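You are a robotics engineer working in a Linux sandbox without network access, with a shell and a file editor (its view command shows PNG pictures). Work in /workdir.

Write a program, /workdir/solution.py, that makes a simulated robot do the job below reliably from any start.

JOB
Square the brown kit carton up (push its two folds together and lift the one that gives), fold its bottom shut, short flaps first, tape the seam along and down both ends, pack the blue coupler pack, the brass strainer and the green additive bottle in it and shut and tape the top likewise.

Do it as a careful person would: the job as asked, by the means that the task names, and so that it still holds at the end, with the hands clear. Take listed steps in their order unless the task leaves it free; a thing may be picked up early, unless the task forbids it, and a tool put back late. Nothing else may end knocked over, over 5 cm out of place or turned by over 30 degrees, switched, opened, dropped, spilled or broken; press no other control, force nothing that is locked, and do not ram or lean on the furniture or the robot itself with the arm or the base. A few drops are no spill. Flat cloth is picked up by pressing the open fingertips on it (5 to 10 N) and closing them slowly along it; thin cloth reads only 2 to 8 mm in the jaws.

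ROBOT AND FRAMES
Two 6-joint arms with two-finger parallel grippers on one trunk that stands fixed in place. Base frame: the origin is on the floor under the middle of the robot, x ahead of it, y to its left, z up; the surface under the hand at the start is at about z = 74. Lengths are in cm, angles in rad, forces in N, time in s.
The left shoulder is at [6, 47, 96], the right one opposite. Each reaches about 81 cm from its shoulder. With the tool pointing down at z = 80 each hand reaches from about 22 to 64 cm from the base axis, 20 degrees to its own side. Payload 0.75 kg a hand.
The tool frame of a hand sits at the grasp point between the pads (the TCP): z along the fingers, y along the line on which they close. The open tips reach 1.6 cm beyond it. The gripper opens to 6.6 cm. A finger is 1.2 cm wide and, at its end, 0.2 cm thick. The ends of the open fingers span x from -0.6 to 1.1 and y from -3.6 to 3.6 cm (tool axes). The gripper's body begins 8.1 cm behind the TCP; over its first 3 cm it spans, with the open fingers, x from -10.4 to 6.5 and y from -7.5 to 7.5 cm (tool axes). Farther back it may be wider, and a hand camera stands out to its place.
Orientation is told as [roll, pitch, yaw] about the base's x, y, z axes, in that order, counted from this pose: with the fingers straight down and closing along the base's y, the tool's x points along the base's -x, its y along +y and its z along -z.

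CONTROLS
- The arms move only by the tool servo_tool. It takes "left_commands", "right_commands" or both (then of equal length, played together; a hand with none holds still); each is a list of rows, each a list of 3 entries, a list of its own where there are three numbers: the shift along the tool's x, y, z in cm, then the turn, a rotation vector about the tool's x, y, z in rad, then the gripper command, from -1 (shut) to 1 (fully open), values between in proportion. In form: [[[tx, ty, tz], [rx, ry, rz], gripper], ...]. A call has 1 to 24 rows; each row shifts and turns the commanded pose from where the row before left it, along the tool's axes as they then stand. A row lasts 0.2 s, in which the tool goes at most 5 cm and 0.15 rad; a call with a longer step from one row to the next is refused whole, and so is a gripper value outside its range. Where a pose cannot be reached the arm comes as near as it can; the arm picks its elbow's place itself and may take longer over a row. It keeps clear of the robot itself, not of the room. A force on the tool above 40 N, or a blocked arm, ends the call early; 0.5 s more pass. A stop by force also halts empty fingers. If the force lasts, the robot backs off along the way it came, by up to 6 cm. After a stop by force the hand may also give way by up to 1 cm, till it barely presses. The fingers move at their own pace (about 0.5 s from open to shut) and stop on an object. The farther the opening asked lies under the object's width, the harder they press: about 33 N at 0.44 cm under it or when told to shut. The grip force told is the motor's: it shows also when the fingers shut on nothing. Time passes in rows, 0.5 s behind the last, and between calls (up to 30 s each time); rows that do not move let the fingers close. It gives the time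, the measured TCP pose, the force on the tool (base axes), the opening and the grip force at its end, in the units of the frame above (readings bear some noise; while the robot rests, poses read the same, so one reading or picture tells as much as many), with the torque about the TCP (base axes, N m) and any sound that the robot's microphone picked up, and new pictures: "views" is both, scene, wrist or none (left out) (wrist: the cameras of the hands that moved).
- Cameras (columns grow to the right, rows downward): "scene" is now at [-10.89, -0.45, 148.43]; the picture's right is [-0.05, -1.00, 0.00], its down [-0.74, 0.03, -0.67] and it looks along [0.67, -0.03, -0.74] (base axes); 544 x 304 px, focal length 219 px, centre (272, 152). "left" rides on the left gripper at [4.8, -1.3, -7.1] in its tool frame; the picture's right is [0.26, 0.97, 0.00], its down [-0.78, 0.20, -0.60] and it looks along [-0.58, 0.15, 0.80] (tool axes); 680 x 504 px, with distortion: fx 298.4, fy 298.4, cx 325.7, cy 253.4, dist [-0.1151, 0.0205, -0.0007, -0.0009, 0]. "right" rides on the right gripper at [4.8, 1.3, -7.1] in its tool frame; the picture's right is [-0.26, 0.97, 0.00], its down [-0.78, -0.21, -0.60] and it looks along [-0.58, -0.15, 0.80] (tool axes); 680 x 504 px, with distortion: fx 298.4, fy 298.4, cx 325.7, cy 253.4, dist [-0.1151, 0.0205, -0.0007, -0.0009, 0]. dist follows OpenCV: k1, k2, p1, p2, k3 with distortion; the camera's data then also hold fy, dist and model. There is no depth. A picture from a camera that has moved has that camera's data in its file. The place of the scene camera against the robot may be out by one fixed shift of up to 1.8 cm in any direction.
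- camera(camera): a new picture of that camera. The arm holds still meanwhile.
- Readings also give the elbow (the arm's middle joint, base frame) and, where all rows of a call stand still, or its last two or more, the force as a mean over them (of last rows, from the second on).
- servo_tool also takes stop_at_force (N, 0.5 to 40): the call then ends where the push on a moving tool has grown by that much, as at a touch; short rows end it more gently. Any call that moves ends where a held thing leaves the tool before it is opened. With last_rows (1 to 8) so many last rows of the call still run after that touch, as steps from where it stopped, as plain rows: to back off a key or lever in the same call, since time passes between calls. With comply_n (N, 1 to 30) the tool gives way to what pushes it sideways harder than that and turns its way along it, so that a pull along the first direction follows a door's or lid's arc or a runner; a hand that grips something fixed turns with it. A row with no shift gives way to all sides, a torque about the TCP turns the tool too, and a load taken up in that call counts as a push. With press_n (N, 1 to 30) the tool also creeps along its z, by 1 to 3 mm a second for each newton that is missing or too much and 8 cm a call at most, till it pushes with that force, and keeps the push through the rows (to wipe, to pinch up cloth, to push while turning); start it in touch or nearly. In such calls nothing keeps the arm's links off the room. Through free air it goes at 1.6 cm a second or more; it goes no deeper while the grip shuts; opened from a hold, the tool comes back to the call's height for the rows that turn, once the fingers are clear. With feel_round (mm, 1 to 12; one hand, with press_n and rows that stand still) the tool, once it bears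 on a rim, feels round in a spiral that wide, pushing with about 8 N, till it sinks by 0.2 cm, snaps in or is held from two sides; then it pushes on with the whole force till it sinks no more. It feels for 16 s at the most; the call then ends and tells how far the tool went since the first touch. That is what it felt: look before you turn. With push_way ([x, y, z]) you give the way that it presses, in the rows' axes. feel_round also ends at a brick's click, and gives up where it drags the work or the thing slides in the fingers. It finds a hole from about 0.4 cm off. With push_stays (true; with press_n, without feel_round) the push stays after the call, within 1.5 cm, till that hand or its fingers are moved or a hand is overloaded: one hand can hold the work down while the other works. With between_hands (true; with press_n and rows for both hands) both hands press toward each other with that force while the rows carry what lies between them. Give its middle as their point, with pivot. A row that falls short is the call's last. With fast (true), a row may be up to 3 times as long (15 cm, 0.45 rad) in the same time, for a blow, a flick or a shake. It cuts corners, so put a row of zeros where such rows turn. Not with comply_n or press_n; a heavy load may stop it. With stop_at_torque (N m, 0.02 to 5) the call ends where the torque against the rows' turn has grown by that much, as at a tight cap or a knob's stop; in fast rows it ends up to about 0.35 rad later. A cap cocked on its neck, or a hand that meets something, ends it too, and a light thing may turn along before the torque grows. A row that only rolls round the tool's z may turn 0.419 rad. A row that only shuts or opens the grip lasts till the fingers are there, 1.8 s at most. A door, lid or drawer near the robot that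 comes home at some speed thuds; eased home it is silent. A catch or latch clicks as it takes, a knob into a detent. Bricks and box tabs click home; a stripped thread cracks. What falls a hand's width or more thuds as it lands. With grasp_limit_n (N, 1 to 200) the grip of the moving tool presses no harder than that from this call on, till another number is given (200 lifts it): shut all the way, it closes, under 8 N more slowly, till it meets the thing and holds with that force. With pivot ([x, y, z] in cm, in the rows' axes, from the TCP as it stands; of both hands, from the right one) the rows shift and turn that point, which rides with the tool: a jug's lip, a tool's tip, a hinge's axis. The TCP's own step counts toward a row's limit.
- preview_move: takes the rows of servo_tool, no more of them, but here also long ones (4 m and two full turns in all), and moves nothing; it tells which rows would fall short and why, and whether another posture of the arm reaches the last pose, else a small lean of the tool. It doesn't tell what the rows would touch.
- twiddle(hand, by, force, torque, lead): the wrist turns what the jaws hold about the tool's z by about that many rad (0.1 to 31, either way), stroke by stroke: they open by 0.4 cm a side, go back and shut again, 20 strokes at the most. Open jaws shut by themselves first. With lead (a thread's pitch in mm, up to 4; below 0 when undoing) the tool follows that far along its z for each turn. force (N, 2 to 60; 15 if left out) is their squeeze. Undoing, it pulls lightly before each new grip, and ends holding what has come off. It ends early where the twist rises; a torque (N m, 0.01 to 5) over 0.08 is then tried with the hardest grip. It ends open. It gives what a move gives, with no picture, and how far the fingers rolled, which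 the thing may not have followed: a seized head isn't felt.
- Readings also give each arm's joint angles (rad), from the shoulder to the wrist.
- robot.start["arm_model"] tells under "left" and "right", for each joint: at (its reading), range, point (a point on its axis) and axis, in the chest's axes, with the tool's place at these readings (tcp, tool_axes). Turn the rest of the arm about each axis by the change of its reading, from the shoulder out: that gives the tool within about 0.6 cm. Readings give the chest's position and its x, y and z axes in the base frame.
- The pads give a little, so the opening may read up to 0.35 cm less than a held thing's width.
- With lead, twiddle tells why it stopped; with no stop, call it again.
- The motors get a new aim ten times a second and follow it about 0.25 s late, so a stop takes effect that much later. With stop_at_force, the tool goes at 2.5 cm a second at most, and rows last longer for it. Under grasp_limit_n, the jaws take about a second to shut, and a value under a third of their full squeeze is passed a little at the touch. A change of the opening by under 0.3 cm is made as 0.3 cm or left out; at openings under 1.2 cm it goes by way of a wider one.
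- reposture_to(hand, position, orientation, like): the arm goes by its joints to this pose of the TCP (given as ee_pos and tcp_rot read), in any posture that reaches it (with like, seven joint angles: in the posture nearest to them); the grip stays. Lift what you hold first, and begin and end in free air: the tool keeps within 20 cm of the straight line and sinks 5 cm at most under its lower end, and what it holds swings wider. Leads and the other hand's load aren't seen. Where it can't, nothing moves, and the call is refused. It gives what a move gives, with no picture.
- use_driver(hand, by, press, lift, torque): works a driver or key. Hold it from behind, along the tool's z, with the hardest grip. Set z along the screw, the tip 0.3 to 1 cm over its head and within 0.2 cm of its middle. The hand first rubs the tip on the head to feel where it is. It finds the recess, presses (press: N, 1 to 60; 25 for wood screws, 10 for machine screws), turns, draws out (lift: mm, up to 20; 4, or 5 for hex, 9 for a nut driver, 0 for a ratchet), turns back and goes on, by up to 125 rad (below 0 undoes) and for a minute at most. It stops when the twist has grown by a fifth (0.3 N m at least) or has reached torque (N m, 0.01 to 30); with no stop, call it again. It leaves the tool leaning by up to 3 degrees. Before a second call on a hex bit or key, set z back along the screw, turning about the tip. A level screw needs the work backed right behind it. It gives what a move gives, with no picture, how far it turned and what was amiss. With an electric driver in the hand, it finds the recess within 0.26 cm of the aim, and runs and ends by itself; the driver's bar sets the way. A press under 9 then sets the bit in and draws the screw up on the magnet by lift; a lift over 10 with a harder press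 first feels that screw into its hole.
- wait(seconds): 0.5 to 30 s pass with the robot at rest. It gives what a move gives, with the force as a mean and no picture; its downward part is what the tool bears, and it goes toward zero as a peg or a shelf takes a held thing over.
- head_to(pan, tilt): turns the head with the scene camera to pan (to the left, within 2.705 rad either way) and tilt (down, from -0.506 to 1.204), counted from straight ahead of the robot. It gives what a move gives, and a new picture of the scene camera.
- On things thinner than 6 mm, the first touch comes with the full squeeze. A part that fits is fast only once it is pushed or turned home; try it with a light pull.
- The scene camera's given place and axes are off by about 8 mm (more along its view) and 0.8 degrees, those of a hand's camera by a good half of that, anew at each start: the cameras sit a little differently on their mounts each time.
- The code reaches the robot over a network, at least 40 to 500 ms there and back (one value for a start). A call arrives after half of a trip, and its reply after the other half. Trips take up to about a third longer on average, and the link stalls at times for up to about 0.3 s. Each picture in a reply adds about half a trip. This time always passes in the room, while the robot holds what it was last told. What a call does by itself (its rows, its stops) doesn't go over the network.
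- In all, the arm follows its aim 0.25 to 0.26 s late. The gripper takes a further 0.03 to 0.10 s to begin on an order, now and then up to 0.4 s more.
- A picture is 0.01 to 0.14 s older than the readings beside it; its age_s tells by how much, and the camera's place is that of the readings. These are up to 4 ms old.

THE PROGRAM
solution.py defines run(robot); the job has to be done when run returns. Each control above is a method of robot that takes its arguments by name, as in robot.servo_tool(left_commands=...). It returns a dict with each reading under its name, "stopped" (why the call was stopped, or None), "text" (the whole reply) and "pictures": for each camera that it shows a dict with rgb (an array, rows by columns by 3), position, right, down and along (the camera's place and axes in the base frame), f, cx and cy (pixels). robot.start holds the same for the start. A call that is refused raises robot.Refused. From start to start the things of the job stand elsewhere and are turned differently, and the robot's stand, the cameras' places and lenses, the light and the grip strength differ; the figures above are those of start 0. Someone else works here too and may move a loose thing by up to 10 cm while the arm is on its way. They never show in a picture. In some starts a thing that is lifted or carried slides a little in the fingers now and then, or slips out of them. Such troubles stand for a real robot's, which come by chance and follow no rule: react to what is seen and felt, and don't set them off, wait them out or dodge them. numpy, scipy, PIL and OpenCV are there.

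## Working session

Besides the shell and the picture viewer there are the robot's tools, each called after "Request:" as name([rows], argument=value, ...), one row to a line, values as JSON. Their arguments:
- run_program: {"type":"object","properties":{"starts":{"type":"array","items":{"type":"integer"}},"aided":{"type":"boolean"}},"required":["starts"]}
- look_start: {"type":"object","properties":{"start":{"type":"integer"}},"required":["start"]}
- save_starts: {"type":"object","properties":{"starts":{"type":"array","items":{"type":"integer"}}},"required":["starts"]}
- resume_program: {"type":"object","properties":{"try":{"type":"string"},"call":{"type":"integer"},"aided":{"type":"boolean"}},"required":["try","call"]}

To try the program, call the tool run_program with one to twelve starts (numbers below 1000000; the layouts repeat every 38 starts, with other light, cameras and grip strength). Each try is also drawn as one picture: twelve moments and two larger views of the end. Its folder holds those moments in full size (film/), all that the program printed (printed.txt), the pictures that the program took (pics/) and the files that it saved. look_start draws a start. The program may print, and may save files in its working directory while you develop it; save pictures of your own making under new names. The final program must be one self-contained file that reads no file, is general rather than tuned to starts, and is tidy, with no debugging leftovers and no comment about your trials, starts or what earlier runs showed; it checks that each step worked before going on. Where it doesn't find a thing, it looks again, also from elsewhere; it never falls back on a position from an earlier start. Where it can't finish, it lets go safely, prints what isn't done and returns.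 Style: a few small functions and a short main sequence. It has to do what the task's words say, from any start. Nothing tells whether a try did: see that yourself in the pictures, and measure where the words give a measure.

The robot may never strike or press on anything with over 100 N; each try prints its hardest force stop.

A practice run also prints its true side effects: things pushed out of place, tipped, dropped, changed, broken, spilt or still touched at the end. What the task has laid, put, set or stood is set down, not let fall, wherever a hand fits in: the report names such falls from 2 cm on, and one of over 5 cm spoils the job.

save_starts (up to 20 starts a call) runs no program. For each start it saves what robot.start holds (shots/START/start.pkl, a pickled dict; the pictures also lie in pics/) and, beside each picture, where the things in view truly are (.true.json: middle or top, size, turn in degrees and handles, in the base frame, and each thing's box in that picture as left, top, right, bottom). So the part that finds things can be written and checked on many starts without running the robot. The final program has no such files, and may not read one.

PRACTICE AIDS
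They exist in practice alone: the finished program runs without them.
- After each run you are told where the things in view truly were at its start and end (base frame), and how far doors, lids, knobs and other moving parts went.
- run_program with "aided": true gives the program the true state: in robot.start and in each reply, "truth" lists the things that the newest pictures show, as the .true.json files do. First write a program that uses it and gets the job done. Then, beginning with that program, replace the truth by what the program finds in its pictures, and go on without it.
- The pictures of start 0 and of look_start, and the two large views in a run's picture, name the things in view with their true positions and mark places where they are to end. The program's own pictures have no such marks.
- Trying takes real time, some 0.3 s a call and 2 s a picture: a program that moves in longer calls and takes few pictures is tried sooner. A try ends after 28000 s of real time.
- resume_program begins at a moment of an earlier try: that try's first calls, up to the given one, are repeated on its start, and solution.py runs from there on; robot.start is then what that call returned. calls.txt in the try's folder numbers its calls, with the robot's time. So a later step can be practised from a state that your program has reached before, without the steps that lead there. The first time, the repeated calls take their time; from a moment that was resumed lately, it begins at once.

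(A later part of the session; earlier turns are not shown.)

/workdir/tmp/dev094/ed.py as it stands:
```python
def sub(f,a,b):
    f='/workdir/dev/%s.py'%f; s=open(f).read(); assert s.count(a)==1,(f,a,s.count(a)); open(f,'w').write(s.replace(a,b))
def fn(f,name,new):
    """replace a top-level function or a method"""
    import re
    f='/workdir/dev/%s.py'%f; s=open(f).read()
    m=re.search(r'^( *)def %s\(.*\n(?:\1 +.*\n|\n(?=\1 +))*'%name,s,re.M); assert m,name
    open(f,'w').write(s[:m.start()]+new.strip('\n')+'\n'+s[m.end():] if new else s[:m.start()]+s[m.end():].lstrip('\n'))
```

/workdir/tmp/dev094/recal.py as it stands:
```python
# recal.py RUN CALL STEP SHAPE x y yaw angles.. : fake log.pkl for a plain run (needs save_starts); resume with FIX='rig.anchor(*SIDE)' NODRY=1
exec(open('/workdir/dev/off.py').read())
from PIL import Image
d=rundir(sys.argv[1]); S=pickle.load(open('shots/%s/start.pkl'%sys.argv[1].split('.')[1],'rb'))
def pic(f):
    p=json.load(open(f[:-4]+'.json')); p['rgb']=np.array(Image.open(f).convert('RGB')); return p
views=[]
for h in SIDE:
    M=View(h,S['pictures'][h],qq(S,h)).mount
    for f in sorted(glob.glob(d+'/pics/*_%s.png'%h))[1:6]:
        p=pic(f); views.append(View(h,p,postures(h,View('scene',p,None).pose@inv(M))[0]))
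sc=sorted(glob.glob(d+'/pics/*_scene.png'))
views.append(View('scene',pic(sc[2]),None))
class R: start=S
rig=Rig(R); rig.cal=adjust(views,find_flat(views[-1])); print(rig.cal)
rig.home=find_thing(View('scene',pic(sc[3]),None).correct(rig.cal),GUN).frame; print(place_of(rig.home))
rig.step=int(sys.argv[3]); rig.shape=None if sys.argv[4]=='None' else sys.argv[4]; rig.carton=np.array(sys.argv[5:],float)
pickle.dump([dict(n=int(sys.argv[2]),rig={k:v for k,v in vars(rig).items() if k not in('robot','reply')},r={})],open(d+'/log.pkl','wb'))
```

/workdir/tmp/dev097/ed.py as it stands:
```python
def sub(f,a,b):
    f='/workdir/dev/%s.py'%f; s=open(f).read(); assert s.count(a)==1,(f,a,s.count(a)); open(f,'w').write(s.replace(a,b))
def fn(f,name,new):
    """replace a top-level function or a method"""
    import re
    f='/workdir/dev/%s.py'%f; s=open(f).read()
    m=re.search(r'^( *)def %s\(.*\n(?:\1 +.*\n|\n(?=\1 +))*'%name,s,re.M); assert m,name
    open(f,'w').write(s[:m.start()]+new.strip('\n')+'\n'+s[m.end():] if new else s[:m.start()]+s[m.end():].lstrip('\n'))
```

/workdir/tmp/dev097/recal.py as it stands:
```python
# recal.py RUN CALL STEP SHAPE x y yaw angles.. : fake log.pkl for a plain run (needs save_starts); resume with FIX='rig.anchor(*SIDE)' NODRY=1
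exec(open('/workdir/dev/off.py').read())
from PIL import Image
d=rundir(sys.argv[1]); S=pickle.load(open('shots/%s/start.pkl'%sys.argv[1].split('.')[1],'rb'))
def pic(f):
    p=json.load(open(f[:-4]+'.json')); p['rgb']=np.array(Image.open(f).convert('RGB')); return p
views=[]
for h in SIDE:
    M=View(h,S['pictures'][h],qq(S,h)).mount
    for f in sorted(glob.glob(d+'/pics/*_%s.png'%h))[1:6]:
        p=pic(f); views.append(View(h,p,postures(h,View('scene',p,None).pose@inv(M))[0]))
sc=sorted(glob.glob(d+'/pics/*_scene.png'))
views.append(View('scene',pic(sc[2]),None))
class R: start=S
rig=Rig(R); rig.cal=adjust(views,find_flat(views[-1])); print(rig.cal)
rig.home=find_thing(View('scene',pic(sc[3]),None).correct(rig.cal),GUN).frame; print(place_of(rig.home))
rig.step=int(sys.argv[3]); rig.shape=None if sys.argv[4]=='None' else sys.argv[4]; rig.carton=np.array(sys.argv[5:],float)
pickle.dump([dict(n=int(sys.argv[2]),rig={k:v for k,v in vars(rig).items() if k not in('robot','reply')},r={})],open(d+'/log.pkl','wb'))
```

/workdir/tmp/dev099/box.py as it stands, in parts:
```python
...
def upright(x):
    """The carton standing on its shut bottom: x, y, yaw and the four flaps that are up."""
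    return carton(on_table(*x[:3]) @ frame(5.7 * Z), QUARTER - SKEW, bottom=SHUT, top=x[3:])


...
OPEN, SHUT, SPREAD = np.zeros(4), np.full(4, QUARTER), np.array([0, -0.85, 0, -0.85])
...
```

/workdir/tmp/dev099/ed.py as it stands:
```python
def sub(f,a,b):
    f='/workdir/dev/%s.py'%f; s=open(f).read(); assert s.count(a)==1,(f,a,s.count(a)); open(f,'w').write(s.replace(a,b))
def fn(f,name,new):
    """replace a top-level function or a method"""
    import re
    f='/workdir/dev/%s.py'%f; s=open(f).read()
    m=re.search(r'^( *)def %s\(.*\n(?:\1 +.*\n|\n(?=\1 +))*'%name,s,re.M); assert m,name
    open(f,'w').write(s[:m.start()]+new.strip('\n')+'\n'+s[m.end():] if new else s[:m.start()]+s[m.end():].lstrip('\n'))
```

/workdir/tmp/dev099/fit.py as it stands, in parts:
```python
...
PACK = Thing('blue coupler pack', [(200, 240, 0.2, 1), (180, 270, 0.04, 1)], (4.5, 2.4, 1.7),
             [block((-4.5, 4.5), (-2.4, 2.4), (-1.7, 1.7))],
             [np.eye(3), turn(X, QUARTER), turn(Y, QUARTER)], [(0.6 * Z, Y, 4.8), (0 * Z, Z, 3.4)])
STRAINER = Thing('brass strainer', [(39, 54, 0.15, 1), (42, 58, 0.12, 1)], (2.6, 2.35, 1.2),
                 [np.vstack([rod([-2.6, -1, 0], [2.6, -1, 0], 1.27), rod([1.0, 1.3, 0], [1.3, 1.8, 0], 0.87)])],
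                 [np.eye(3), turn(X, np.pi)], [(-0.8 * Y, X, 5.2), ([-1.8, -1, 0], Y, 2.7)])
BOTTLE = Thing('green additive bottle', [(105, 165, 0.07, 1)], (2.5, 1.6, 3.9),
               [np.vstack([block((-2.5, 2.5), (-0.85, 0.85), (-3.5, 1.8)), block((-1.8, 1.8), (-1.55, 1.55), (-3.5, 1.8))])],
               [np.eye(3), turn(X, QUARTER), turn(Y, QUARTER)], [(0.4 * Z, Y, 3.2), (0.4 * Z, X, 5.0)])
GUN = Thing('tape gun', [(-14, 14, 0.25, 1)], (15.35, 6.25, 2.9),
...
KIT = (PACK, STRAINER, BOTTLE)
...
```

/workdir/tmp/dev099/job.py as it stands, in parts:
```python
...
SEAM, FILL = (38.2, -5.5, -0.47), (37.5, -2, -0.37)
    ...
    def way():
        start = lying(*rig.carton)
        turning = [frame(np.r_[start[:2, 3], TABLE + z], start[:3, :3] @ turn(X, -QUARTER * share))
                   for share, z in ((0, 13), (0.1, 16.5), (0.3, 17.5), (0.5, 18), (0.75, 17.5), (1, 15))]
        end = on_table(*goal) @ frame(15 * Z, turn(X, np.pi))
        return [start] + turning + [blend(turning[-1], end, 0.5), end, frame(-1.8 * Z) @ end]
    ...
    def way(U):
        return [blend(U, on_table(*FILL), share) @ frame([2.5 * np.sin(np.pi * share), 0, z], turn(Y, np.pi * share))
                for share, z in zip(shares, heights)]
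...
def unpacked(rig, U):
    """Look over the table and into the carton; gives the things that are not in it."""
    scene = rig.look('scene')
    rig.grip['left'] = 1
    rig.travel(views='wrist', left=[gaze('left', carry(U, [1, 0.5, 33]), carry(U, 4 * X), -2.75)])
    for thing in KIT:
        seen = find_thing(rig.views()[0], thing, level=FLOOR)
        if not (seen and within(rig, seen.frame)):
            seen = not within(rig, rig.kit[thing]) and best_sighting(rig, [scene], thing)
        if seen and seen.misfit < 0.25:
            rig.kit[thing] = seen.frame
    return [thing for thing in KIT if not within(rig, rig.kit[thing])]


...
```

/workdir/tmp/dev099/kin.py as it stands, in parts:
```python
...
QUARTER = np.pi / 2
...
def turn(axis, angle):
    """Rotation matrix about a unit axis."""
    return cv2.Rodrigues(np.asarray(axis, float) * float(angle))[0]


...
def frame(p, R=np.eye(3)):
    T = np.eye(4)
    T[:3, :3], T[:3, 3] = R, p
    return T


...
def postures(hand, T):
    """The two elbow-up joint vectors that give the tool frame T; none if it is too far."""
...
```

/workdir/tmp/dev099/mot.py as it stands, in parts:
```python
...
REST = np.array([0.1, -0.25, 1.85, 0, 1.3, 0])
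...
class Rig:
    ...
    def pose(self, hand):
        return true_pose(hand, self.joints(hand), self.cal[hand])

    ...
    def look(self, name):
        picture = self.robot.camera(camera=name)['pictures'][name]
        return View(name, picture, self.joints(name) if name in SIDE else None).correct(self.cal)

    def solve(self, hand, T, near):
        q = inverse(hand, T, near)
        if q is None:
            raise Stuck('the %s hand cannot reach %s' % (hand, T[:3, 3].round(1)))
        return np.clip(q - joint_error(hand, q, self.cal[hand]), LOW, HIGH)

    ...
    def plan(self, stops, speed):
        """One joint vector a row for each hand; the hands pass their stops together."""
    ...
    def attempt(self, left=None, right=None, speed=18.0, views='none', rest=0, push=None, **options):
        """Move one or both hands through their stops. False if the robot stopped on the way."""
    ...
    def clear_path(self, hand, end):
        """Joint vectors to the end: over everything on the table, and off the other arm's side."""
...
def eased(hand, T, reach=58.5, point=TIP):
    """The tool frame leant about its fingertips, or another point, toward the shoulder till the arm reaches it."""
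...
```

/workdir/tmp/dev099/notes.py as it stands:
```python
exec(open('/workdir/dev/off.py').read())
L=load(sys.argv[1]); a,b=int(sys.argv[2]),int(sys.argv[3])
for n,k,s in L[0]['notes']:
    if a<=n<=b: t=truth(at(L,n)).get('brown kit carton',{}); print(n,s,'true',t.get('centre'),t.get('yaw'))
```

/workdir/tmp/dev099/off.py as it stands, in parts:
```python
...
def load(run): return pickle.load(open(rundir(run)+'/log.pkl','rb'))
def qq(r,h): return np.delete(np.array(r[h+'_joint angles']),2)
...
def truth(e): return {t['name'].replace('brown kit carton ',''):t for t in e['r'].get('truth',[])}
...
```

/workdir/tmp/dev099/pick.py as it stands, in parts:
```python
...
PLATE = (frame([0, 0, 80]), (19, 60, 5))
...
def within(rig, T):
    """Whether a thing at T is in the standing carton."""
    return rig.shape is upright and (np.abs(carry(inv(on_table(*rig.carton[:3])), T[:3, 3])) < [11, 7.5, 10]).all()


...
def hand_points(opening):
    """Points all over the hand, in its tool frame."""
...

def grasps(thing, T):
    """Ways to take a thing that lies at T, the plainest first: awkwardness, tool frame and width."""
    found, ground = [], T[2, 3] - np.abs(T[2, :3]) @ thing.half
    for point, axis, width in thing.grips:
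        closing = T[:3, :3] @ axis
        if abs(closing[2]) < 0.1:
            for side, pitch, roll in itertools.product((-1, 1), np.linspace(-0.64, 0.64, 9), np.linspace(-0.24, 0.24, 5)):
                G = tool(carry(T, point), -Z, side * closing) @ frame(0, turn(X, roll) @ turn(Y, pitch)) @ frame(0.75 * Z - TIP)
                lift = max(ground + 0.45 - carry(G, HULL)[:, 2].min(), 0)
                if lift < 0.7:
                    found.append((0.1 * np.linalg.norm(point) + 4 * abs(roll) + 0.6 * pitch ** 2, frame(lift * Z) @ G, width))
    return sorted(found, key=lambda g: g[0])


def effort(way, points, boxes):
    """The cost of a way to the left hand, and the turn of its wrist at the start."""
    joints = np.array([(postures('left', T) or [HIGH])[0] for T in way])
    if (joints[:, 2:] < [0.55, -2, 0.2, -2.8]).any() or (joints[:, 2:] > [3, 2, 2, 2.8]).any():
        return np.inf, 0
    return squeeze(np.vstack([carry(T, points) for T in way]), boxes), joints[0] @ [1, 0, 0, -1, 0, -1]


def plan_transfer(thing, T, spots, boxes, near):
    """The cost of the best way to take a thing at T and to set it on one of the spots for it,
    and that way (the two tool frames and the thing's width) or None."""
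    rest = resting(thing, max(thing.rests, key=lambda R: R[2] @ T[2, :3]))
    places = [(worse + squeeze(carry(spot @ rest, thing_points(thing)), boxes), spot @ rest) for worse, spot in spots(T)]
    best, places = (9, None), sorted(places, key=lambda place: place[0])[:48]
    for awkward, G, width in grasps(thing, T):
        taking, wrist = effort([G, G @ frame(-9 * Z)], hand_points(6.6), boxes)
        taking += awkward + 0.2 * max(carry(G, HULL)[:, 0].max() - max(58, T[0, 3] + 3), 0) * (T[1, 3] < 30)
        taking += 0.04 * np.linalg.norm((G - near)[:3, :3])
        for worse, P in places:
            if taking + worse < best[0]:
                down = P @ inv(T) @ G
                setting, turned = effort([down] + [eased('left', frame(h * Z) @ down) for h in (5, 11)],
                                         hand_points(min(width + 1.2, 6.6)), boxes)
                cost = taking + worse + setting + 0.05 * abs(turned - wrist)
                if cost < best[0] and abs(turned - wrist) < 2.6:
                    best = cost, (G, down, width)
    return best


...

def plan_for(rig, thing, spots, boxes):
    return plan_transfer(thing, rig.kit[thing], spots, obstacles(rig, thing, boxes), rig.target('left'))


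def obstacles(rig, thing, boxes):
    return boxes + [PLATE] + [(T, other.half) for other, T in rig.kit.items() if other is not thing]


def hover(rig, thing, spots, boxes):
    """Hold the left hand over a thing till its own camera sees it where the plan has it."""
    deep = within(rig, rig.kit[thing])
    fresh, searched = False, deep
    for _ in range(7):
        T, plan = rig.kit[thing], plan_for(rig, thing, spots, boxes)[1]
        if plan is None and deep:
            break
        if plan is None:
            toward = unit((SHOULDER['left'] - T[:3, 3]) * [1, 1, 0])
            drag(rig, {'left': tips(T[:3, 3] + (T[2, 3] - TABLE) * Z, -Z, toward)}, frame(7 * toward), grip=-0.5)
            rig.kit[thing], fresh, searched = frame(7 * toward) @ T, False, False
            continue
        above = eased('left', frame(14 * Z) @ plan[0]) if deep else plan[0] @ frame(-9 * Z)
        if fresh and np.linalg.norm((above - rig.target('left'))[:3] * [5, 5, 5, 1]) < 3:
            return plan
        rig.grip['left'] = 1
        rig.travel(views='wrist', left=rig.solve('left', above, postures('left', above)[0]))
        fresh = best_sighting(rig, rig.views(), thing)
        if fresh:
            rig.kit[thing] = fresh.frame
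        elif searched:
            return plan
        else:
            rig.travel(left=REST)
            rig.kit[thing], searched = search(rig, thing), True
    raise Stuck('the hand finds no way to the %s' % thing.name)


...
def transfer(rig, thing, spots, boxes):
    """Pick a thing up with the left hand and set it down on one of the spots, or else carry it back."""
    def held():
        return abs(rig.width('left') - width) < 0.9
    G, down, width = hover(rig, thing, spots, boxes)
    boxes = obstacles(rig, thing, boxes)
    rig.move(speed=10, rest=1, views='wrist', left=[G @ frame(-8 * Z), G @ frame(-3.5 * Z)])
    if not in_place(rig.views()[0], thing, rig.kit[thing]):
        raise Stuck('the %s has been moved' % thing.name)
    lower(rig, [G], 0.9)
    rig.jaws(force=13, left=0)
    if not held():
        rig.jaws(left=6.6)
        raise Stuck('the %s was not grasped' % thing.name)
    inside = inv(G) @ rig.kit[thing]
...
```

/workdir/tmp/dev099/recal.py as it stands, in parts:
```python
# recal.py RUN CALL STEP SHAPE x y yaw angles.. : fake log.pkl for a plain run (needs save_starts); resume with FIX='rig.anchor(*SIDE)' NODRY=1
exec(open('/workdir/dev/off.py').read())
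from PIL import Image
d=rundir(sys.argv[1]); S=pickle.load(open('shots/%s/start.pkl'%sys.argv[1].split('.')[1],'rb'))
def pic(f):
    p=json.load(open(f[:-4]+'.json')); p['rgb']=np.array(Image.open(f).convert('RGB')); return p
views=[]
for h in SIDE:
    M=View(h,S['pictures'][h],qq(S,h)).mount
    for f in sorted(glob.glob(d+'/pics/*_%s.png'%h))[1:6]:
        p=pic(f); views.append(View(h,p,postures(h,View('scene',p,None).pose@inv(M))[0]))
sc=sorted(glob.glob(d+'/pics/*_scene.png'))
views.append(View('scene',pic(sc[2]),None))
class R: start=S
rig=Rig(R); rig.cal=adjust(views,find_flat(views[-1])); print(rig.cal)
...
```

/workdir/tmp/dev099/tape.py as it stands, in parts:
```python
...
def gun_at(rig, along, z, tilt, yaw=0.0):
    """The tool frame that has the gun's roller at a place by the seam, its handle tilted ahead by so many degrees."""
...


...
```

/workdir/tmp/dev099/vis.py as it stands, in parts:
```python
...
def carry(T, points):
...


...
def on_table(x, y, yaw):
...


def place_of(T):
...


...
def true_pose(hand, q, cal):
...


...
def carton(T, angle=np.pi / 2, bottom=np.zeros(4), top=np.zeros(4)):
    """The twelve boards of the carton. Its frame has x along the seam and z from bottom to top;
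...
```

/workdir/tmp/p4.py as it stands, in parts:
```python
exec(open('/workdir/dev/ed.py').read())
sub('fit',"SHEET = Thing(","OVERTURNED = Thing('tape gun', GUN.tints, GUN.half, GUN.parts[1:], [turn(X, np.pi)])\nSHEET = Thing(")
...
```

```bash
cd /workdir && cat dev/main.py; cat tmp/x5.py; python dev/notes.py 98 0 999 | head -30; python - <<'E'
exec(open('/workdir/dev/off.py').read())
L=load('98')
for e in L:
    r=e['r']
    if r.get('stopped'): print(e['n'],r['stopped'],'|',r['text'][:700])
E
```

```text
def main(rig,spy):
    G=globals()
    def tap(name,say):
        f=G[name]
        def g(*a,**k):
            r=f(*a,**k); spy.notes.append((spy.n,name,say(r,*a))); return r
        G[name]=g
    spy.notes=spy.log[0]['notes']=[]
    tap('locate',lambda r,v,shape,*a:'%s %.2f %s %s'%(shape.__name__,r[0],r[1][:2],np.degrees(r[1][2:]).round()))
    tap('measure_grip',lambda r,*a:str(carry(handle()@inv(rig.held),ROLLER)-ROLLER))
    tap('band',lambda r,*a:'%.2f'%(r.min()/r.max()))
    tap('unpacked',lambda r,*a:str([place_of(inv(on_table(*rig.carton[:3]))@T).round(1).tolist() for t,T in rig.kit.items() if t not in r]))
    lg=let_go
    def let(rig):
        import traceback,sys; print('  at',spy.n,[f.name+':%d'%f.lineno for f in traceback.extract_tb(sys.exc_info()[2])][1:-1])
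        if os.environ.get('DRYRUN') or HALT or rig.step==0: raise SystemExit
        lg(rig)
    G['let_go']=let
    for k in range(getattr(rig,'step',0),min(LAST+1,len(STEPS))):
        rig.step=k
        if k: spy.mark(); print('[%d@%d]'%(k,spy.n),end=' ')
        if not persist(rig,*STEPS[k][1:]): print('GAVE UP'); break
    else: rig.step=LAST+1; spy.mark(); print('[end@%d]'%spy.n)
    print('band',*[n[2] for n in spy.notes if n[1]=='band'])
import os
exec(open('/workdir/dev/off.py').read())
L=load(sys.argv[1])
for e in L[1:]:
    if int(sys.argv[2])<=e['n']<=int(sys.argv[3]) and e['name']=='servo_tool':
        g=truth(e).get('red tape gun'); r=e['r']; T=true_pose('right',qq(r,'right'),e['rig']['cal']['right'])
        print(e['n'],'t%.0f'%r['t'],T[:3,3].round(1),'w%.2f'%r['right_grip_width'],np.round(r['right_wrist_force']),g and (g['centre'],g['yaw'],g['tilt']),r.get('heard',''),(r['stopped'] or '')[:60])
374 upright 0.91 [37.75 -4.87] [-28.  90.  48.  90.  50.] true [34.6, -12.2, 79.7] 151.0
381 upright 1.03 [37.84 -4.81] [-28.  90.  90.  90.  90.] true [34.6, -12.2, 79.7] 151.0
389 upright 0.99 [37.74 -4.71] [-28.  90.  90.  90.  90.] true [34.5, -12.1, 79.7] 151.0
400 upright 0.59 [37.56 -4.38] [-29.   2.   2.  19.   2.] true [34.3, -11.7, 79.7] 150.0
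400 upright 0.58 [37.62 -4.38] [-29.  90.   2.  90.   1.] true [34.3, -11.7, 79.7] 150.0
400 upright 0.92 [37.54 -4.42] [-29.  90.  48.  90.  49.] true [34.3, -11.7, 79.7] 150.0
400 upright 0.83 [37.59 -4.41] [-29.  90.  89.  89.  90.] true [34.3, -11.7, 79.7] 150.0
400 upright 0.54 [37.61 -4.36] [-29.   0. -22.  21. -49.] true [34.3, -11.7, 79.7] 150.0
400 upright 0.50 [37.68 -4.34] [-29.  90. -22.  89. -49.] true [34.3, -11.7, 79.7] 150.0
431 upright 0.93 [37.53 -4.42] [-29.  90.  48.  90.  49.] true [34.3, -11.7, 79.7] 150.0
438 upright 1.03 [37.59 -4.37] [-29.  90.  90.  90.  90.] true [34.2, -11.7, 79.7] 150.0
448 upright 0.98 [37.53 -4.25] [-29.  90.  90.  90.  90.] true [34.2, -11.5, 79.7] 150.0
451 [0.02 0.   0.32] true [34.1, -11.5, 79.7] 150.0
491 upright 0.96 [37.43 -4.2 ] [-29.  90.  87.  90.  90.] true [34.1, -11.5, 79.7] 150.0
492 0.76 true [34.1, -11.5, 79.7] 150.0
492 0.97 true [34.1, -11.5, 79.7] 150.0
493 0.83 true [34.1, -11.5, 79.7] 150.0
390 stopped in row 12 (right hand): the held thing left the tool; the commanded pose is now the measured one | t: 804.2
left_ee_pos: [34.62, -3.21, 87.07]
left_tcp_rot: [0.058, -0.623, -1.577]
left_wrist_force: [-0.1, 0.3, 4.6]
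left_wrist_torque: [-0.01, 0.04, -0.02]
left_grip_width: 6.6
left_grasp_force: 0.0
left_joint angles: [0.951, 0.572, 0.0, 1.511, 0.571, 0.578, -1.016]
left_elbow: [18.39, 29.7, 118.01]
right_ee_pos: [46.38, -39.26, 95.79]
right_tcp_rot: [0.943, 0.71, -1.468]
right_wrist_force: [-0.2, -1.0, 0.0]
right_wrist_torque: [0.01, -0.01, 0.03]
right_grip_width: 0.0
right_grasp_force: 25.8
right_joint angles: [-0.061, -0.054, 0.0, 2.429, 1.979, 0.59, 0.035]
right_elbow: [10.3, -47.3, 126.31]
right joints allow a turn about the tool's z of: [2.967, -2.967]
chest position: [-0.0, 0.01, 96.
```

```bash
cd /workdir && cat > dev/t_swing.py <<'E'

def main(rig,spy):
    shown = gun_at(rig, 16, 1, 0, yaw=-0.35)
    q=rig.solve('right', shown, postures('right', shown)[0])
    path=rig.plan({'right':rig.clear_path('right',q)},14)['right']; print(len(path))
    for k in range(1,len(path),2):
        ok=rig.attempt(speed=14,views='scene',right=list(path[k-1:k+1]))
        r=rig.reply; g=[t for t in r['truth'] if 'gun' in t['name']]; G=rig.pose('right')@inv(rig.held)
        o=''
        if g:
            c=np.array(g[0]['centre'])+[.5,0,0]; h=np.array(g[0]['handles'][0])+[.5,0,0]
            o='c%s h%s tilt %d'%(carry(inv(G),c).round(1),carry(inv(G),h).round(1),g[0]['tilt'])
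        print(k,'t%.1f'%r['t'],G[:3,3].round(0),'down',(-G[2,:3]).round(2),'w%.2f'%r['right_grip_width'],'F%.0f'%r['right_grasp_force'],o,ok)
        if not ok: break
import os
E
NODRY=1 ./mk -r 98.280 389 t_swing; grep -n "^389 \|^390 " runs/098*/calls.txt; ls -d runs/098*
```

```text
resume runs/098_start280 389
389:389 800.4 s camera
390:390 804.2 s servo_tool
runs/098_start280
```

Request:
resume_program(try="098_start280", call=389, aided=true)

```text
start 280: the program ran to its end; ended at 820 s after 18 calls; force stops 0; side effects: kit carton back top is still touched; kit carton front top is still touched; kit gun is still touched; picture: runs/101_start280/film.png
truly, at the start (base frame, cm): brown kit carton middle [38.9, 4.8, 74.2], turned -61.0 degrees; blue coupler pack middle [48.3, 31.1, 75.7], turned -74.0 degrees; brown kit carton inside top [34.5, 2.4, 81.8], turned -61.0 degrees; brass strainer middle [39.1, 26.5, 75.2], turned 99.0 degrees; green additive bottle middle [53.8, 15.2, 77.9], turned 168.0 degrees; brown kit carton front bottom flap middle [30.6, 0.3, 74.2], turned to 0.0 degrees (shut 90.0, open 0.0); brown kit carton left bottom flap middle [29.3, 3.6, 74.8], turned to 0.0 degrees (shut 90.0, open 0.0); brown kit carton back bottom flap middle [37.8, -12.9, 75.1], turned to 0.0 degrees (shut 90.0, open 0.0); brown kit carton left wall middle [37.2, 7.9, 74.8], turned to 2.0 degrees (shut 90.0, open 0.0); brown kit carton back wall middle [46.1, -8.4, 75.1], turned to 178.0 degrees (shut 90.0, open 0.0); brown kit carton left top flap middle [45.1, 12.2, 74.8], turned to 0.0 degrees (shut 90.0, open 0.0); brown kit carton front top flap middle [47.1, 9.3, 74.2], turned to 0.0 degrees (shut 90.0, open 0.0); brown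 kit carton back top flap middle [54.3, -3.9, 75.1], turned to 0.0 degrees (shut 90.0, open 0.0)
truly, at the end (base frame, cm): brown kit carton middle [34.5, -12.1, 79.7], turned 151.0 degrees; brown kit carton right top flap middle [31.5, -1.5, 84.7], turned to 93.1 degrees (shut 90.0, open 0.0); brown kit carton back top flap middle [39.5, -1.6, 85.3], turned to 90.4 degrees (shut 90.0, open 0.0); brown kit carton front top flap middle [36.3, -8.7, 85.3], turned to 90.3 degrees (shut 90.0, open 0.0); red tape gun middle [58.2, -14.7, 101.3], turned -138.0 degrees; brown kit carton right wall middle [28.1, 0.2, 79.7], turned to 87.4 degrees (shut 90.0, open 0.0); brown kit carton back wall middle [41.3, 1.7, 79.7], turned to 92.6 degrees (shut 90.0, open 0.0); brown kit carton back bottom flap middle [39.5, -1.6, 74.2], turned to 90.0 degrees (shut 90.0, open 0.0); leaflet middle [77.8, -17.2, 87.3], turned -84.0 degrees
truly, parts that move: brown kit carton front bottom flap turns from 90 (shut) to 0 (open) degrees: 0 at the start, 0 to 0 on the way, 0 at the end; brown kit carton left bottom flap turns from 90 (shut) to 0 (open) degrees: 0 at the start, 0 to 89.8 on the way, 89.7 at the end; brown kit carton back bottom flap turns from 90 (shut) to 0 (open) degrees: 0 at the start, 0 to 90.1 on the way, 90 at the end; brown kit carton left wall turns from 90 (shut) to 0 (open) degrees: 2 at the start, 2 to 87.4 on the way, 87.4 at the end; brown kit carton back wall turns from 90 (shut) to 0 (open) degrees: 178 at the start, 92.6 to 178 on the way, 92.6 at the end; brown kit carton left top flap turns from 90 (shut) to 0 (open) degrees: 0 at the start, 0 to 91.2 on the way, 91.2 at the end; brown kit carton front top flap turns from 90 (shut) to 0 (open) degrees: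 0 at the start, 0 to 90.3 on the way, 90.3 at the end; brown kit carton back top flap turns from 90 (shut) to 0 (open) degrees: 0 at the start, 0 to 90.4 on the way, 90.4 at the end
36
1 t801.5 [ 43. -48.  91.] down [-0.33  0.06 -0.94] w2.17 F34 c[-1.7 -0.6 -5.6] h[-9.8 -2.3 -0.9] tilt 12 True
3 t802.5 [ 45. -46.  93.] down [-0.37  0.16 -0.91] w2.17 F33 c[-1.8 -0.6 -5.7] h[-9.9 -2.3 -0.9] tilt 13 True
5 t803.6 [ 46. -42.  95.] down [-0.37  0.28 -0.89] w2.17 F33 c[-2.  -0.6 -5.7] h[-10.   -2.3  -0.9] tilt 19 True
7 t804.6 [ 47. -39.  96.] down [-0.34  0.4  -0.85] w2.17 F33 c[-2.1 -0.6 -5.7] h[-10.2  -2.3  -1. ] tilt 26 True
9 t805.7 [ 47. -36.  97.] down [-0.3   0.52 -0.8 ] w2.17 F33 c[-2.2 -0.6 -5.7] h[-10.3  -2.3  -1. ] tilt 34 True
11 t806.9 [ 47. -33.  97.] down [-0.22  0.63 -0.74] w2.17 F33 c[-2.3 -0.4 -5.8] h[-10.4  -2.1  -1. ] tilt 43 True
13 t808.0 [ 47. -31.  98.] down [-0.13  0.73 -0.67] w2.17 F33 c[-2.5 -0.4 -5.8] h[-10.5  -2.   -1. ] tilt 51 True
15 t809.0 [ 47. -29.  98.] down [-0.01  0.8  -0.6 ] w2.17 F33 c[-2.5 -0.3 -5.8] h[-10.6  -2.   -1.1] tilt 60 True
17 t810.2 [ 47. -27.  99.] down [ 0.12  0.85 -0.51] w2.17 F33 c[-2.7 -0.1 -5.8] h[-10.7  -1.7  -1. ] tilt 69 True
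19 t811.2 [ 48. -26.  99.] down [ 0.26  0.87 -0.42] w2.17 F33 c[-2.6  0.1 -5.8] h[-10.7  -1.6  -1.1] tilt 78 True
21 t812.3 [ 48. -24. 100.] down [ 0.41  0.85 -0.32] w2.17 F33 c[-2.6  0.3 -5.8] h[-10.7  -1.3  -1. ] tilt 87 True
23 t813.4 [ 48. -23. 101.] down [ 0.56  0.8  -0.22] w2.17 F33 c[-2.6  0.5 -5.7] h[-10.6  -1.2  -0.9] tilt 96 True
25 t814.4 [ 49. -22. 102.] down [ 0.69  0.71 -0.13] w2.17 F33 c[-2.5  0.7 -5.6] h[-10.5  -1.1  -0.9] tilt 105 True
27 t815.5 [ 50. -21. 103.] down [ 0.81  0.59 -0.05] w2.17 F33 c[-2.3  0.8 -5.4] h[-10.5  -0.9  -1.2] tilt 110 True
29 t816.6 [ 51. -20. 103.] down [0.9  0.43 0.01] w2.17 F33 c[-1.2  0.9 -4.4] h[-10.4  -0.8  -3.2] tilt 97 True
31 t817.6 [ 53. -19. 101.] down [0.97 0.25 0.01] w2.17 F33 c[-0.9  1.1 -4. ] h[-10.2  -0.7  -3.5] tilt 94 True
33 t818.7 [ 54. -17. 103.] down [1.   0.05 0.06] w2.17 F32 c[-0.6  1.1 -3.7] h[-9.9 -0.6 -3.8] tilt 93 True
35 t819.8 [ 55. -16. 101.] down [ 1.   -0.01  0.01] w2.17 F33 c[-0.6  1.1 -3.6] h[-9.9 -0.5 -3.8] tilt 89 True
```

```bash
cd /workdir && cat > tmp/g9.py <<'E'
exec(open('/workdir/dev/off.py').read())
for f in sorted(glob.glob('/workdir/runs/0[5-9]*/log.pkl')):
    L=pickle.load(open(f,'rb')); last=None; first=True
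    for e in L:
        if 'r' not in e or not e.get('rig'): continue
        r=e['r']
        if 'right_joint angles' in r: last=r
        if e['rig'].get('held') is None: first=True; continue
        g=truth(e).get('red tape gun')
        if g and first and last and len(e['rig']['cal']['right'])==13:
            first=False
            G=true_pose('right',qq(last,'right'),e['rig']['cal']['right'])@inv(e['rig']['held'])
            c=carry(inv(G),np.array(g['centre'])+[.5,0,0]); h=carry(inv(G),np.array(g['handles'][0])+[.5,0,0])
            print(f[14:26],e['n'],'z%.0f'%G[2,3],'c',c.round(1),'h',h.round(1),'droop %.0f'%np.degrees(np.arctan2(h[2]-c[2],c[0]-h[0])),'w%.2f F%.0f'%(last['right_grip_width'],last['right_grasp_force']))
E
python tmp/g9.py; python tmp/x5.py 98 378 390
```

```text
056_start19/ 141 z85 c [-0.9 -0.1 -0. ] h [-10.2  -1.7   0.1] droop 1 w2.17 F33
057_start19/ 276 z85 c [-0.8 -0.   0.1] h [-10.1  -1.7   0.3] droop 1 w2.17 F33
058_start2/l 140 z85 c [ 0.6  0.  -0.7] h [-8.7 -1.6  0.9] droop 10 w2.20 F25
058_start2/l 196 z85 c [ 0.4 -0.  -0.8] h [-8.9 -1.6  0.9] droop 11 w2.20 F25
058_start2/l 227 z85 c [ 0.5 -0.  -0.9] h [-8.7 -1.6  0.8] droop 11 w2.20 F24
058_start2/l 255 z85 c [ 0.5  0.1 -0.8] h [-8.7 -1.6  1. ] droop 11 w2.20 F25
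059_start2/l 164 z99 c [ 0.8 -0.2 -0.5] h [-8.7 -1.  -0.9] droop -2 w2.33 F25
060_start2/l 164 z101 c [ 0.8 -0.1 -0.3] h [-8.7 -0.8 -0.9] droop -3 w2.33 F25
063_start2/l 140 z86 c [ 0.4 -0.  -0.7] h [-8.9 -1.5  0.9] droop 10 w2.20 F25
063_start2/l 304 z85 c [ 0.5  0.  -0.7] h [-8.7 -1.6  0.9] droop 10 w2.20 F25
066_start2/l 116 z83 c [ 0.4  0.1 -0.7] h [-8.8 -1.6  0.9] droop 10 w2.20 F25
066_start2/l 128 z82 c [ 1.3  0.  -0.8] h [-8.  -1.6  0.8] droop 10 w2.17 F25
066_start2/l 138 z82 c [ 0.5  0.  -0.3] h [-8.8 -1.5  1.2] droop 9 w2.20 F26
066_start2/l 151 z83 c [ 0.5  0.1 -1.5] h [-8.6 -1.5  0.7] droop 14 w2.17 F25
068_start63/ 154 z85 c [ 0.3 -0.1 -0.7] h [-8.9 -1.8  0.9] droop 9 w2.18 F29
071_start39/ 340 z102 c [ 0.1  0.3 -0.2] h [-9.2 -1.3 -0.4] droop -1 w2.19 F33
075_start70/ 481 z85 c [-0.4 -0.2 -0.9] h [-9.6 -1.8  1. ] droop 12 w2.19 F26
076_start70/ 454 z85 c [-0.2 -0.2 -0.5] h [-9.5 -1.8  1.1] droop 10 w2.19 F26
080_start203 396 z85 c [ 0.1  0.1 -0.2] h [-9.3 -1.6 -0.1] droop 1 w2.20 F28
082_start207 193 z85 c [ 0.3 -0.1 -0.3] h [-9.  -1.8  0.1] droop 2 w2.18 F32
088_start248 147 z85 c [ 0.6 -0.3 -0.7] h [-8.6 -1.9  0.8] droop 9 w2.18 F23
088_start248 347 z85 c [ 0.5 -0.3 -0.8] h [-8.7 -1.9  0.9] droop 10 w2.18 F24
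088_start253 145 z85 c [ 0.   0.  -0.7] h [-9.1 -1.7  0.9] droop 10 w2.20 F28
088_start253 325 z85 c [ 0.2 -0.  -0.7] h [-9.1 -1.7  0.9] droop 10 w2.20 F28
088_start262 146 z85 c [ 0.3  0.3 -0.8] h [-8.9 -1.5  0.8] droop 10 w2.18 F22
088_start262 319 z85 c [ 0.5  0.2 -0.6] h [-8.7 -1.5  0.9] droop 9 w2.18 F22
088_start262 399 z85 c [ 0.4  0.2 -0.4] h [-8.9 -1.5  1. ] droop 9 w2.18 F22
096_start287 397 z85 c [ 0.1 -0.  -0.6] h [-9.2 -1.7  0.8] droop 9 w2.19 F22
096_start287 486 z86 c [-2.3 -1.3 -8.5] h [-11.5  -3.   -6.7] droop 11 w0.00 F16
096_start287 520 z85 c [ 0.2 -0.  -0.6] h [-9.  -1.8  0.8] droop 9 w2.19 F22
097_start288 378 z85 c [-0.9 -0.1 -0.7] h [-10.1  -1.9   1.1] droop 11 w2.18 F34
098_start280 387 z85 c [ 0.1 -0.6 -0.1] h [-9.2 -2.1  0.1] droop 1 w2.17 F33
098_start280 446 z85 c [ 0.  -0.7 -0.1] h [-9.3 -2.2 -0.1] droop -0 w2.17 F33
378 t780 [32.9 -6.3 87.1] w6.57 [ 2.  1. 11.] ([41.8, -48.7, 76.9], 5.0, 0)  
379 t781 [32.9 -6.3 87.1] w6.57 [ 0.  1. 11.] ([41.8, -48.7, 76.9], 5.0, 0)  
380 t782 [ 27.4 -16.9  95. ] w6.57 [ 3.  3. -0.] ([41.8, -48.7, 76.9], 5.0, 0)  
382 t788 [ 33.  -37.3  86.3] w6.57 [1. 1. 1.] ([41.8, -48.7, 76.9], 5.0, 0)  
383 t792 [ 37.1 -50.2  83. ] w6.57 [ 1. -0.  3.] ([41.8, -48.7, 76.9], 5.0, 0)  
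384 t794 [ 37.5 -50.1  76. ] w6.57 [-4. -1.  4.] ([41.8, -48.7, 76.9], 5.0, 0)  
385 t796 [ 37.6 -50.1  76. ] w3.38 [-5. -0.  8.] ([42.0, -49.0, 76.9], 6.0, 0)  
386 t797 [ 37.7 -50.1  76. ] w2.17 [-3. -1.  7.] ([42.1, -48.5, 76.9], 4.0, 0)  
387 t799 [ 37.7 -50.   83.6] w2.17 [ 3. -1. -9.] ([41.9, -48.5, 85.3], 5.0, 10)  
388 t800 [ 37.7 -50.   83.6] w2.17 [ 3. -1. -9.] ([41.9, -48.5, 85.4], 5.0, 10)  
390 t804 [ 47.  -39.8  96.4] w0.00 [-0. -1.  0.] ([70.4, -55.3, 76.7], 104.0, 176) thud stopped in row 12 (right hand): the held thing left the tool
```

```bash
cd /workdir && python - <<'E'
exec(open('/workdir/dev/ed.py').read())
sub('fit',"""               [np.eye(3), turn(X, QUARTER), turn(Y, QUARTER)], [(0.4 * Z, Y, 3.2), (0.4 * Z, X, 5.0)])""",
"""               [np.eye(3), turn(X, QUARTER)], [(0.4 * Z, Y, 3.2), (0.4 * Z, X, 5.0)])""")
sub('job','''    """Look over the table and into the carton; gives the things that are not in it."""
    scene = rig.look('scene')
''','''    """Look over the table and into the carton; gives the things that are not in it or stand in a short flap's way."""
    def blocks(thing, T):
        return thing is BOTTLE and T[2, 2] > 0.8 and abs(place_of(inv(U) @ T)[0]) > 3
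    scene = rig.look('scene')
''')
sub('job',"""    return [thing for thing in KIT if not within(rig, rig.kit[thing])]""",
"""    return [thing for thing in KIT if blocks(thing, rig.kit[thing]) or not within(rig, rig.kit[thing])]""")
E
python dev/recal.py 99.298 290 7 upright 37.6 -2.4 -0.36 0 -0.85 0 -0.85 | tail -1; sed -n 288,293p runs/099_start298/calls.txt; NODRY=1 FIX='rig.anchor(*SIDE); rig.kit={t:on_table(38,-2,0)@frame(3*Z) for t in KIT}' ./mk -r 99.298 290 main
```

```text
[ 48.06 -53.44   0.11]
288 640.7 s servo_tool
289 643.9 s servo_tool
290 646.9 s servo_tool
291 647.2 s camera
292 647.9 s camera
293 653.6 s servo_tool
resume runs/099_start298 290
```

Request:
resume_program(try="099_start298", call=290, aided=true)

```text
start 298: the program ran to its end; ended at 826 s after 86 calls; force stops 0; side effects: none; picture: runs/102_start298/film.png
truly, at the start (base frame, cm): brown kit carton middle [50.9, -14.1, 74.2], turned -82.0 degrees; blue coupler pack middle [46.1, 26.0, 75.7], turned 34.0 degrees; brown kit carton inside top [46.0, -14.8, 81.8], turned -82.0 degrees; brass strainer middle [35.5, 15.4, 75.2], turned 37.0 degrees; green additive bottle middle [45.7, 10.3, 77.9], turned -160.0 degrees; brown kit carton front bottom flap middle [41.6, -15.4, 74.2], turned to 0.0 degrees (shut 90.0, open 0.0); brown kit carton left bottom flap middle [41.6, -11.8, 74.8], turned to 0.0 degrees (shut 90.0, open 0.0); brown kit carton back bottom flap middle [43.7, -30.2, 75.1], turned to 0.0 degrees (shut 90.0, open 0.0); brown kit carton left wall middle [50.5, -10.6, 74.8], turned to 2.0 degrees (shut 90.0, open 0.0); brown kit carton back wall middle [53.0, -29.0, 75.1], turned to 178.0 degrees (shut 90.0, open 0.0); brown kit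 carton left top flap middle [59.4, -9.4, 74.8], turned to 0.0 degrees (shut 90.0, open 0.0); brown kit carton front top flap middle [60.2, -12.8, 74.2], turned to 0.0 degrees (shut 90.0, open 0.0); brown kit carton back top flap middle [62.3, -27.7, 75.1], turned to 0.0 degrees (shut 90.0, open 0.0); red tape gun middle [46.4, -53.8, 76.9], turned 5.0 degrees
truly, at the end (base frame, cm): brown kit carton middle [34.8, -9.6, 79.7], turned 159.0 degrees; blue coupler pack middle [41.5, -4.7, 76.4], turned 69.0 degrees; brown kit carton inside top [37.6, -2.4, 74.8], turned 159.0 degrees; brass strainer middle [32.5, -3.3, 75.8], turned -21.0 degrees; green additive bottle middle [34.5, 1.6, 78.6], turned 158.0 degrees; red tape gun middle [47.5, -54.5, 76.9], turned 5.0 degrees; brown kit carton front top flap middle [33.8, -12.2, 87.9], turned to -47.5 degrees (shut 90.0, open 0.0); brown kit carton back top flap middle [41.0, 7.6, 87.8], turned to -49.4 degrees (shut 90.0, open 0.0); brown kit carton left top flap middle [47.8, -6.3, 88.7], turned to -0.0 degrees (shut 90.0, open 0.0)
truly, parts that move: brown kit carton front bottom flap turns from 90 (shut) to 0 (open) degrees: 0 at the start, 0 to 90.4 on the way, 90.1 at the end; brown kit carton left bottom flap turns from 90 (shut) to 0 (open) degrees: 0 at the start, 0 to 156.3 on the way, 89.9 at the end; brown kit carton back bottom flap turns from 90 (shut) to 0 (open) degrees: 0 at the start, 0 to 90.4 on the way, 90.3 at the end; brown kit carton left wall turns from 90 (shut) to 0 (open) degrees: 2 at the start, 2 to 135 on the way, 88.1 at the end; brown kit carton back wall turns from 90 (shut) to 0 (open) degrees: 178 at the start, 45 to 178 on the way, 91.9 at the end; brown kit carton left top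 flap turns from 90 (shut) to 0 (open) degrees: 0 at the start, 0 to 0 on the way, -0 at the end; brown kit carton front top flap turns from 90 (shut) to 0 (open) degrees: 0 at the start, -93.1 to 3.6 on the way, -47.5 at the end; brown kit carton back top flap turns from 90 (shut) to 0 (open) degrees: 0 at the start, -96.2 to 1.3 on the way, -49.4 at the end
[7@293] Trouble: the hand finds no way to the green additive bottle.
  at 298 ['pack:1380', 'transfer:975']
Trouble: the hand finds no way to the green additive bottle.
  at 312 ['pack:1380', 'transfer:975']
Trouble: the hand finds no way to the green additive bottle.
  at 326 ['pack:1380', 'transfer:975']
Trouble: the hand finds no way to the green additive bottle.
  at 340 ['pack:1380', 'transfer:975']
Trouble: the hand finds no way to the green additive bottle.
  at 354 ['pack:1380', 'transfer:975']
Trouble: the hand finds no way to the green additive bottle.
  at 368 ['pack:1380', 'transfer:975']
GAVE UP
band
```

```bash
cd /workdir && cat > tmp/p3.py <<'E'
exec(open('/workdir/dev/off.py').read())
car=np.r_[FILL,SPREAD]; U=on_table(*FILL)
walls=[(T @ frame(-2 * Y), half + [0.5, 3.1 if half[0] < 9 else 2, 0]) for k, (T, half) in enumerate(zip(*upright(car))) if k % 3 != 1]
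near=true_pose('left',REST,np.zeros(13))
kit={PACK:U@frame([4.6,-.6,2.4],turn(Z,QUARTER)),STRAINER:U@frame([-4.2,-2.5,1.9])}
boxes=walls+[PLATE]+[(T,o.half) for o,T in kit.items()]
for x,y,yaw in ((-4.07,2.76,0),(-4,3,1.57),(-6,3,0),(-6,3,1.57),(-4,4.5,.8),(-8,2,.4)):
    T=U@frame([x,y,4.6],turn(Z,yaw)); o=[]
    for extra in (9,2,1.4):
      for far in (9,0):
        c=[]
        for aw,G,w in grasps(BOTTLE,T):
            way=[G, G@frame(-9*Z)] if far else [G]+[eased('left',frame(h*Z)@G) for h in (5,11)]
            c.append((aw+effort(way,hand_points(min(w+extra,6.6)),boxes)[0],w))
        o.append('%6.1f w%.0f'%min(c))
    print(x,y,yaw,'|'.join(o))
E
python tmp/p3.py
```

```text
-4.07 2.76 0    5.9 w3|   2.0 w5|   4.9 w3|   2.0 w3|   4.9 w3|   2.0 w3
-4 3 1.57    6.1 w5|   2.0 w3|   6.1 w5|   2.0 w3|   6.1 w5|   2.0 w3
-6 3 0   17.0 w3|  11.1 w3|  15.1 w3|   3.2 w3|  15.1 w3|   2.0 w3
-6 3 1.57   17.0 w5|  11.0 w5|  17.0 w5|  11.0 w5|  17.0 w5|   9.2 w5
-4 4.5 0.8   12.9 w3|   8.4 w5|  12.9 w3|   8.4 w5|  12.9 w3|   7.7 w5
-8 2 0.4   20.8 w3|   9.6 w3|  20.8 w3|   4.6 w3|  20.8 w3|   4.3 w3
```

```bash
cd /workdir && python - <<'E'
exec(open('/workdir/dev/ed.py').read())
sub('pick','''def plan_transfer(thing, T, spots, boxes, near):
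    """The cost of the best way to take a thing at T and to set it on one of the spots for it,
    and that way (the two tool frames and the thing's width) or None."""
''','''def way_in(G, deep):
    """Two tool frames on the way to a grasp: along the fingers, or straight down into the carton."""
    return [eased('left', frame(h * Z) @ G) for h in (14, 5)] if deep else [G @ frame(-h * Z) for h in (9, 3.5)]


def plan_for(rig, thing, spots, boxes):
    """The cost of the best way to take a thing and to set it on one of the spots for it,
    and that way (the two tool frames and the thing's width) or None."""
    T, boxes, near = rig.kit[thing], obstacles(rig, thing, boxes), rig.target('left')
''')
sub('pick',"effort([G, G @ frame(-9 * Z)], hand_points(6.6), boxes)","effort([G] + way_in(G, within(rig, T)), hand_points(6.6), boxes)")
sub('pick','''def plan_for(rig, thing, spots, boxes):
    return plan_transfer(thing, rig.kit[thing], spots, obstacles(rig, thing, boxes), rig.target('left'))


def obstacles(rig, thing, boxes):
    return boxes + [PLATE] + [(T, other.half) for other, T in rig.kit.items() if other is not thing]


''','')
sub('pick','''def grasps(thing, T):''','''def obstacles(rig, thing, boxes):
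    return boxes + [PLATE] + [(T, other.half) for other, T in rig.kit.items() if other is not thing]


def grasps(thing, T):''')
sub('pick',"above = eased('left', frame(14 * Z) @ plan[0]) if deep else plan[0] @ frame(-9 * Z)","above = way_in(plan[0], deep)[0]")
sub('pick',"left=[G @ frame(-8 * Z), G @ frame(-3.5 * Z)])","left=way_in(G, within(rig, rig.kit[thing])))")
E
cat > tmp/p4.py <<'E'
exec(open('/workdir/dev/off.py').read())
class R:
    shape=staticmethod(upright); carton=np.r_[FILL,SPREAD]
    def target(s,h): return true_pose('left',REST,np.zeros(13))
rig=R(); rig.shape=upright; U=on_table(*FILL)
walls=[(T @ frame(-2 * Y), half + [0.5, 3.1 if half[0] < 9 else 2, 0]) for k, (T, half) in enumerate(zip(*upright(rig.carton))) if k % 3 != 1]
def go(thing):
    t0=time.time(); c,p=plan_for(rig,thing,partial(spots_in,U,thing),walls); T=rig.kit[thing]
    if not p: return 'none %.1fs'%(time.time()-t0)
    P=inv(U)@p[1]@inv(p[0])@T; return '%.2f at %5.1f %4.1f yaw %4.0f w%.1f  %.1fs'%(c,P[0,3],P[1,3],np.degrees(place_of(P)[2]),p[2],time.time()-t0)
for x,y,yaw in ((-4.07,2.76,0),(-4,3,1.57),(-3.2,3,1.57),(-6,3,0),(-6,3,1.57),(-4,4.5,.8),(-8,2,.4)):
    rig.kit={PACK:U@frame([4.6,-.6,2.4],turn(Z,QUARTER)),STRAINER:U@frame([-4.2,-2.5,1.9]),BOTTLE:U@frame([x,y,4.6],turn(Z,yaw))}
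    print('bottle',x,y,yaw,go(BOTTLE))
for x,y,yaw in ((0,0,1.57),(-2,0,1.57),(-4,0,1.57),(-2,1,0),(-4,-2,.7),(1,2,.4)):
    rig.kit={PACK:U@frame([x,y,2.4],turn(Z,yaw)),STRAINER:on_table(35,36,0)@frame(1.2*Z),BOTTLE:on_table(46,36,0)@frame(3.9*Z)}
    print('pack',x,y,yaw,go(PACK))
for t in KIT:
    rig.kit={PACK:on_table(57,36,1.57)@frame(1.7*Z),STRAINER:on_table(35,36,0)@frame(1.2*Z),BOTTLE:on_table(46,36,0)@frame(3.9*Z)}; print(t.name,go(t))
E
python tmp/p4.py
```

```text
bottle -4.07 2.76 0 4.72 at  -0.6  3.0 yaw  -90 w5.0  0.4s
bottle -4 3 1.57 4.05 at  -1.2  3.0 yaw   -0 w3.2  0.4s
bottle -3.2 3 1.57 3.75 at  -1.8  3.0 yaw   90 w3.2  0.3s
bottle -6 3 0 none 0.2s
bottle -6 3 1.57 none 0.2s
bottle -4 4.5 0.8 none 0.2s
bottle -8 2 0.4 none 0.2s
pack 0 0 1.57 3.58 at   4.6 -0.6 yaw   90 w4.8  0.2s
pack -2 0 1.57 3.58 at   4.6 -0.6 yaw   90 w4.8  0.2s
pack -4 0 1.57 none 0.2s
pack -2 1 0 5.75 at   3.4  0.8 yaw   90 w4.8  0.3s
pack -4 -2 0.7 none 0.3s
pack 1 2 0.4 4.32 at   4.6 -2.0 yaw  -90 w4.8  0.3s
blue coupler pack 1.54 at   4.6 -0.6 yaw   90 w4.8  1.4s
brass strainer 0.72 at  -2.7 -3.2 yaw    0 w5.2  1.1s
green additive bottle 0.44 at  -0.6  2.3 yaw   90 w3.2  0.4s
```

```bash
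cd /workdir; NODRY=1 FIX='rig.anchor(*SIDE); rig.kit={t:on_table(38,-2,0)@frame(3*Z) for t in KIT}' ./mk -r 99.298 290 main
```

```text
resume runs/099_start298 290
```

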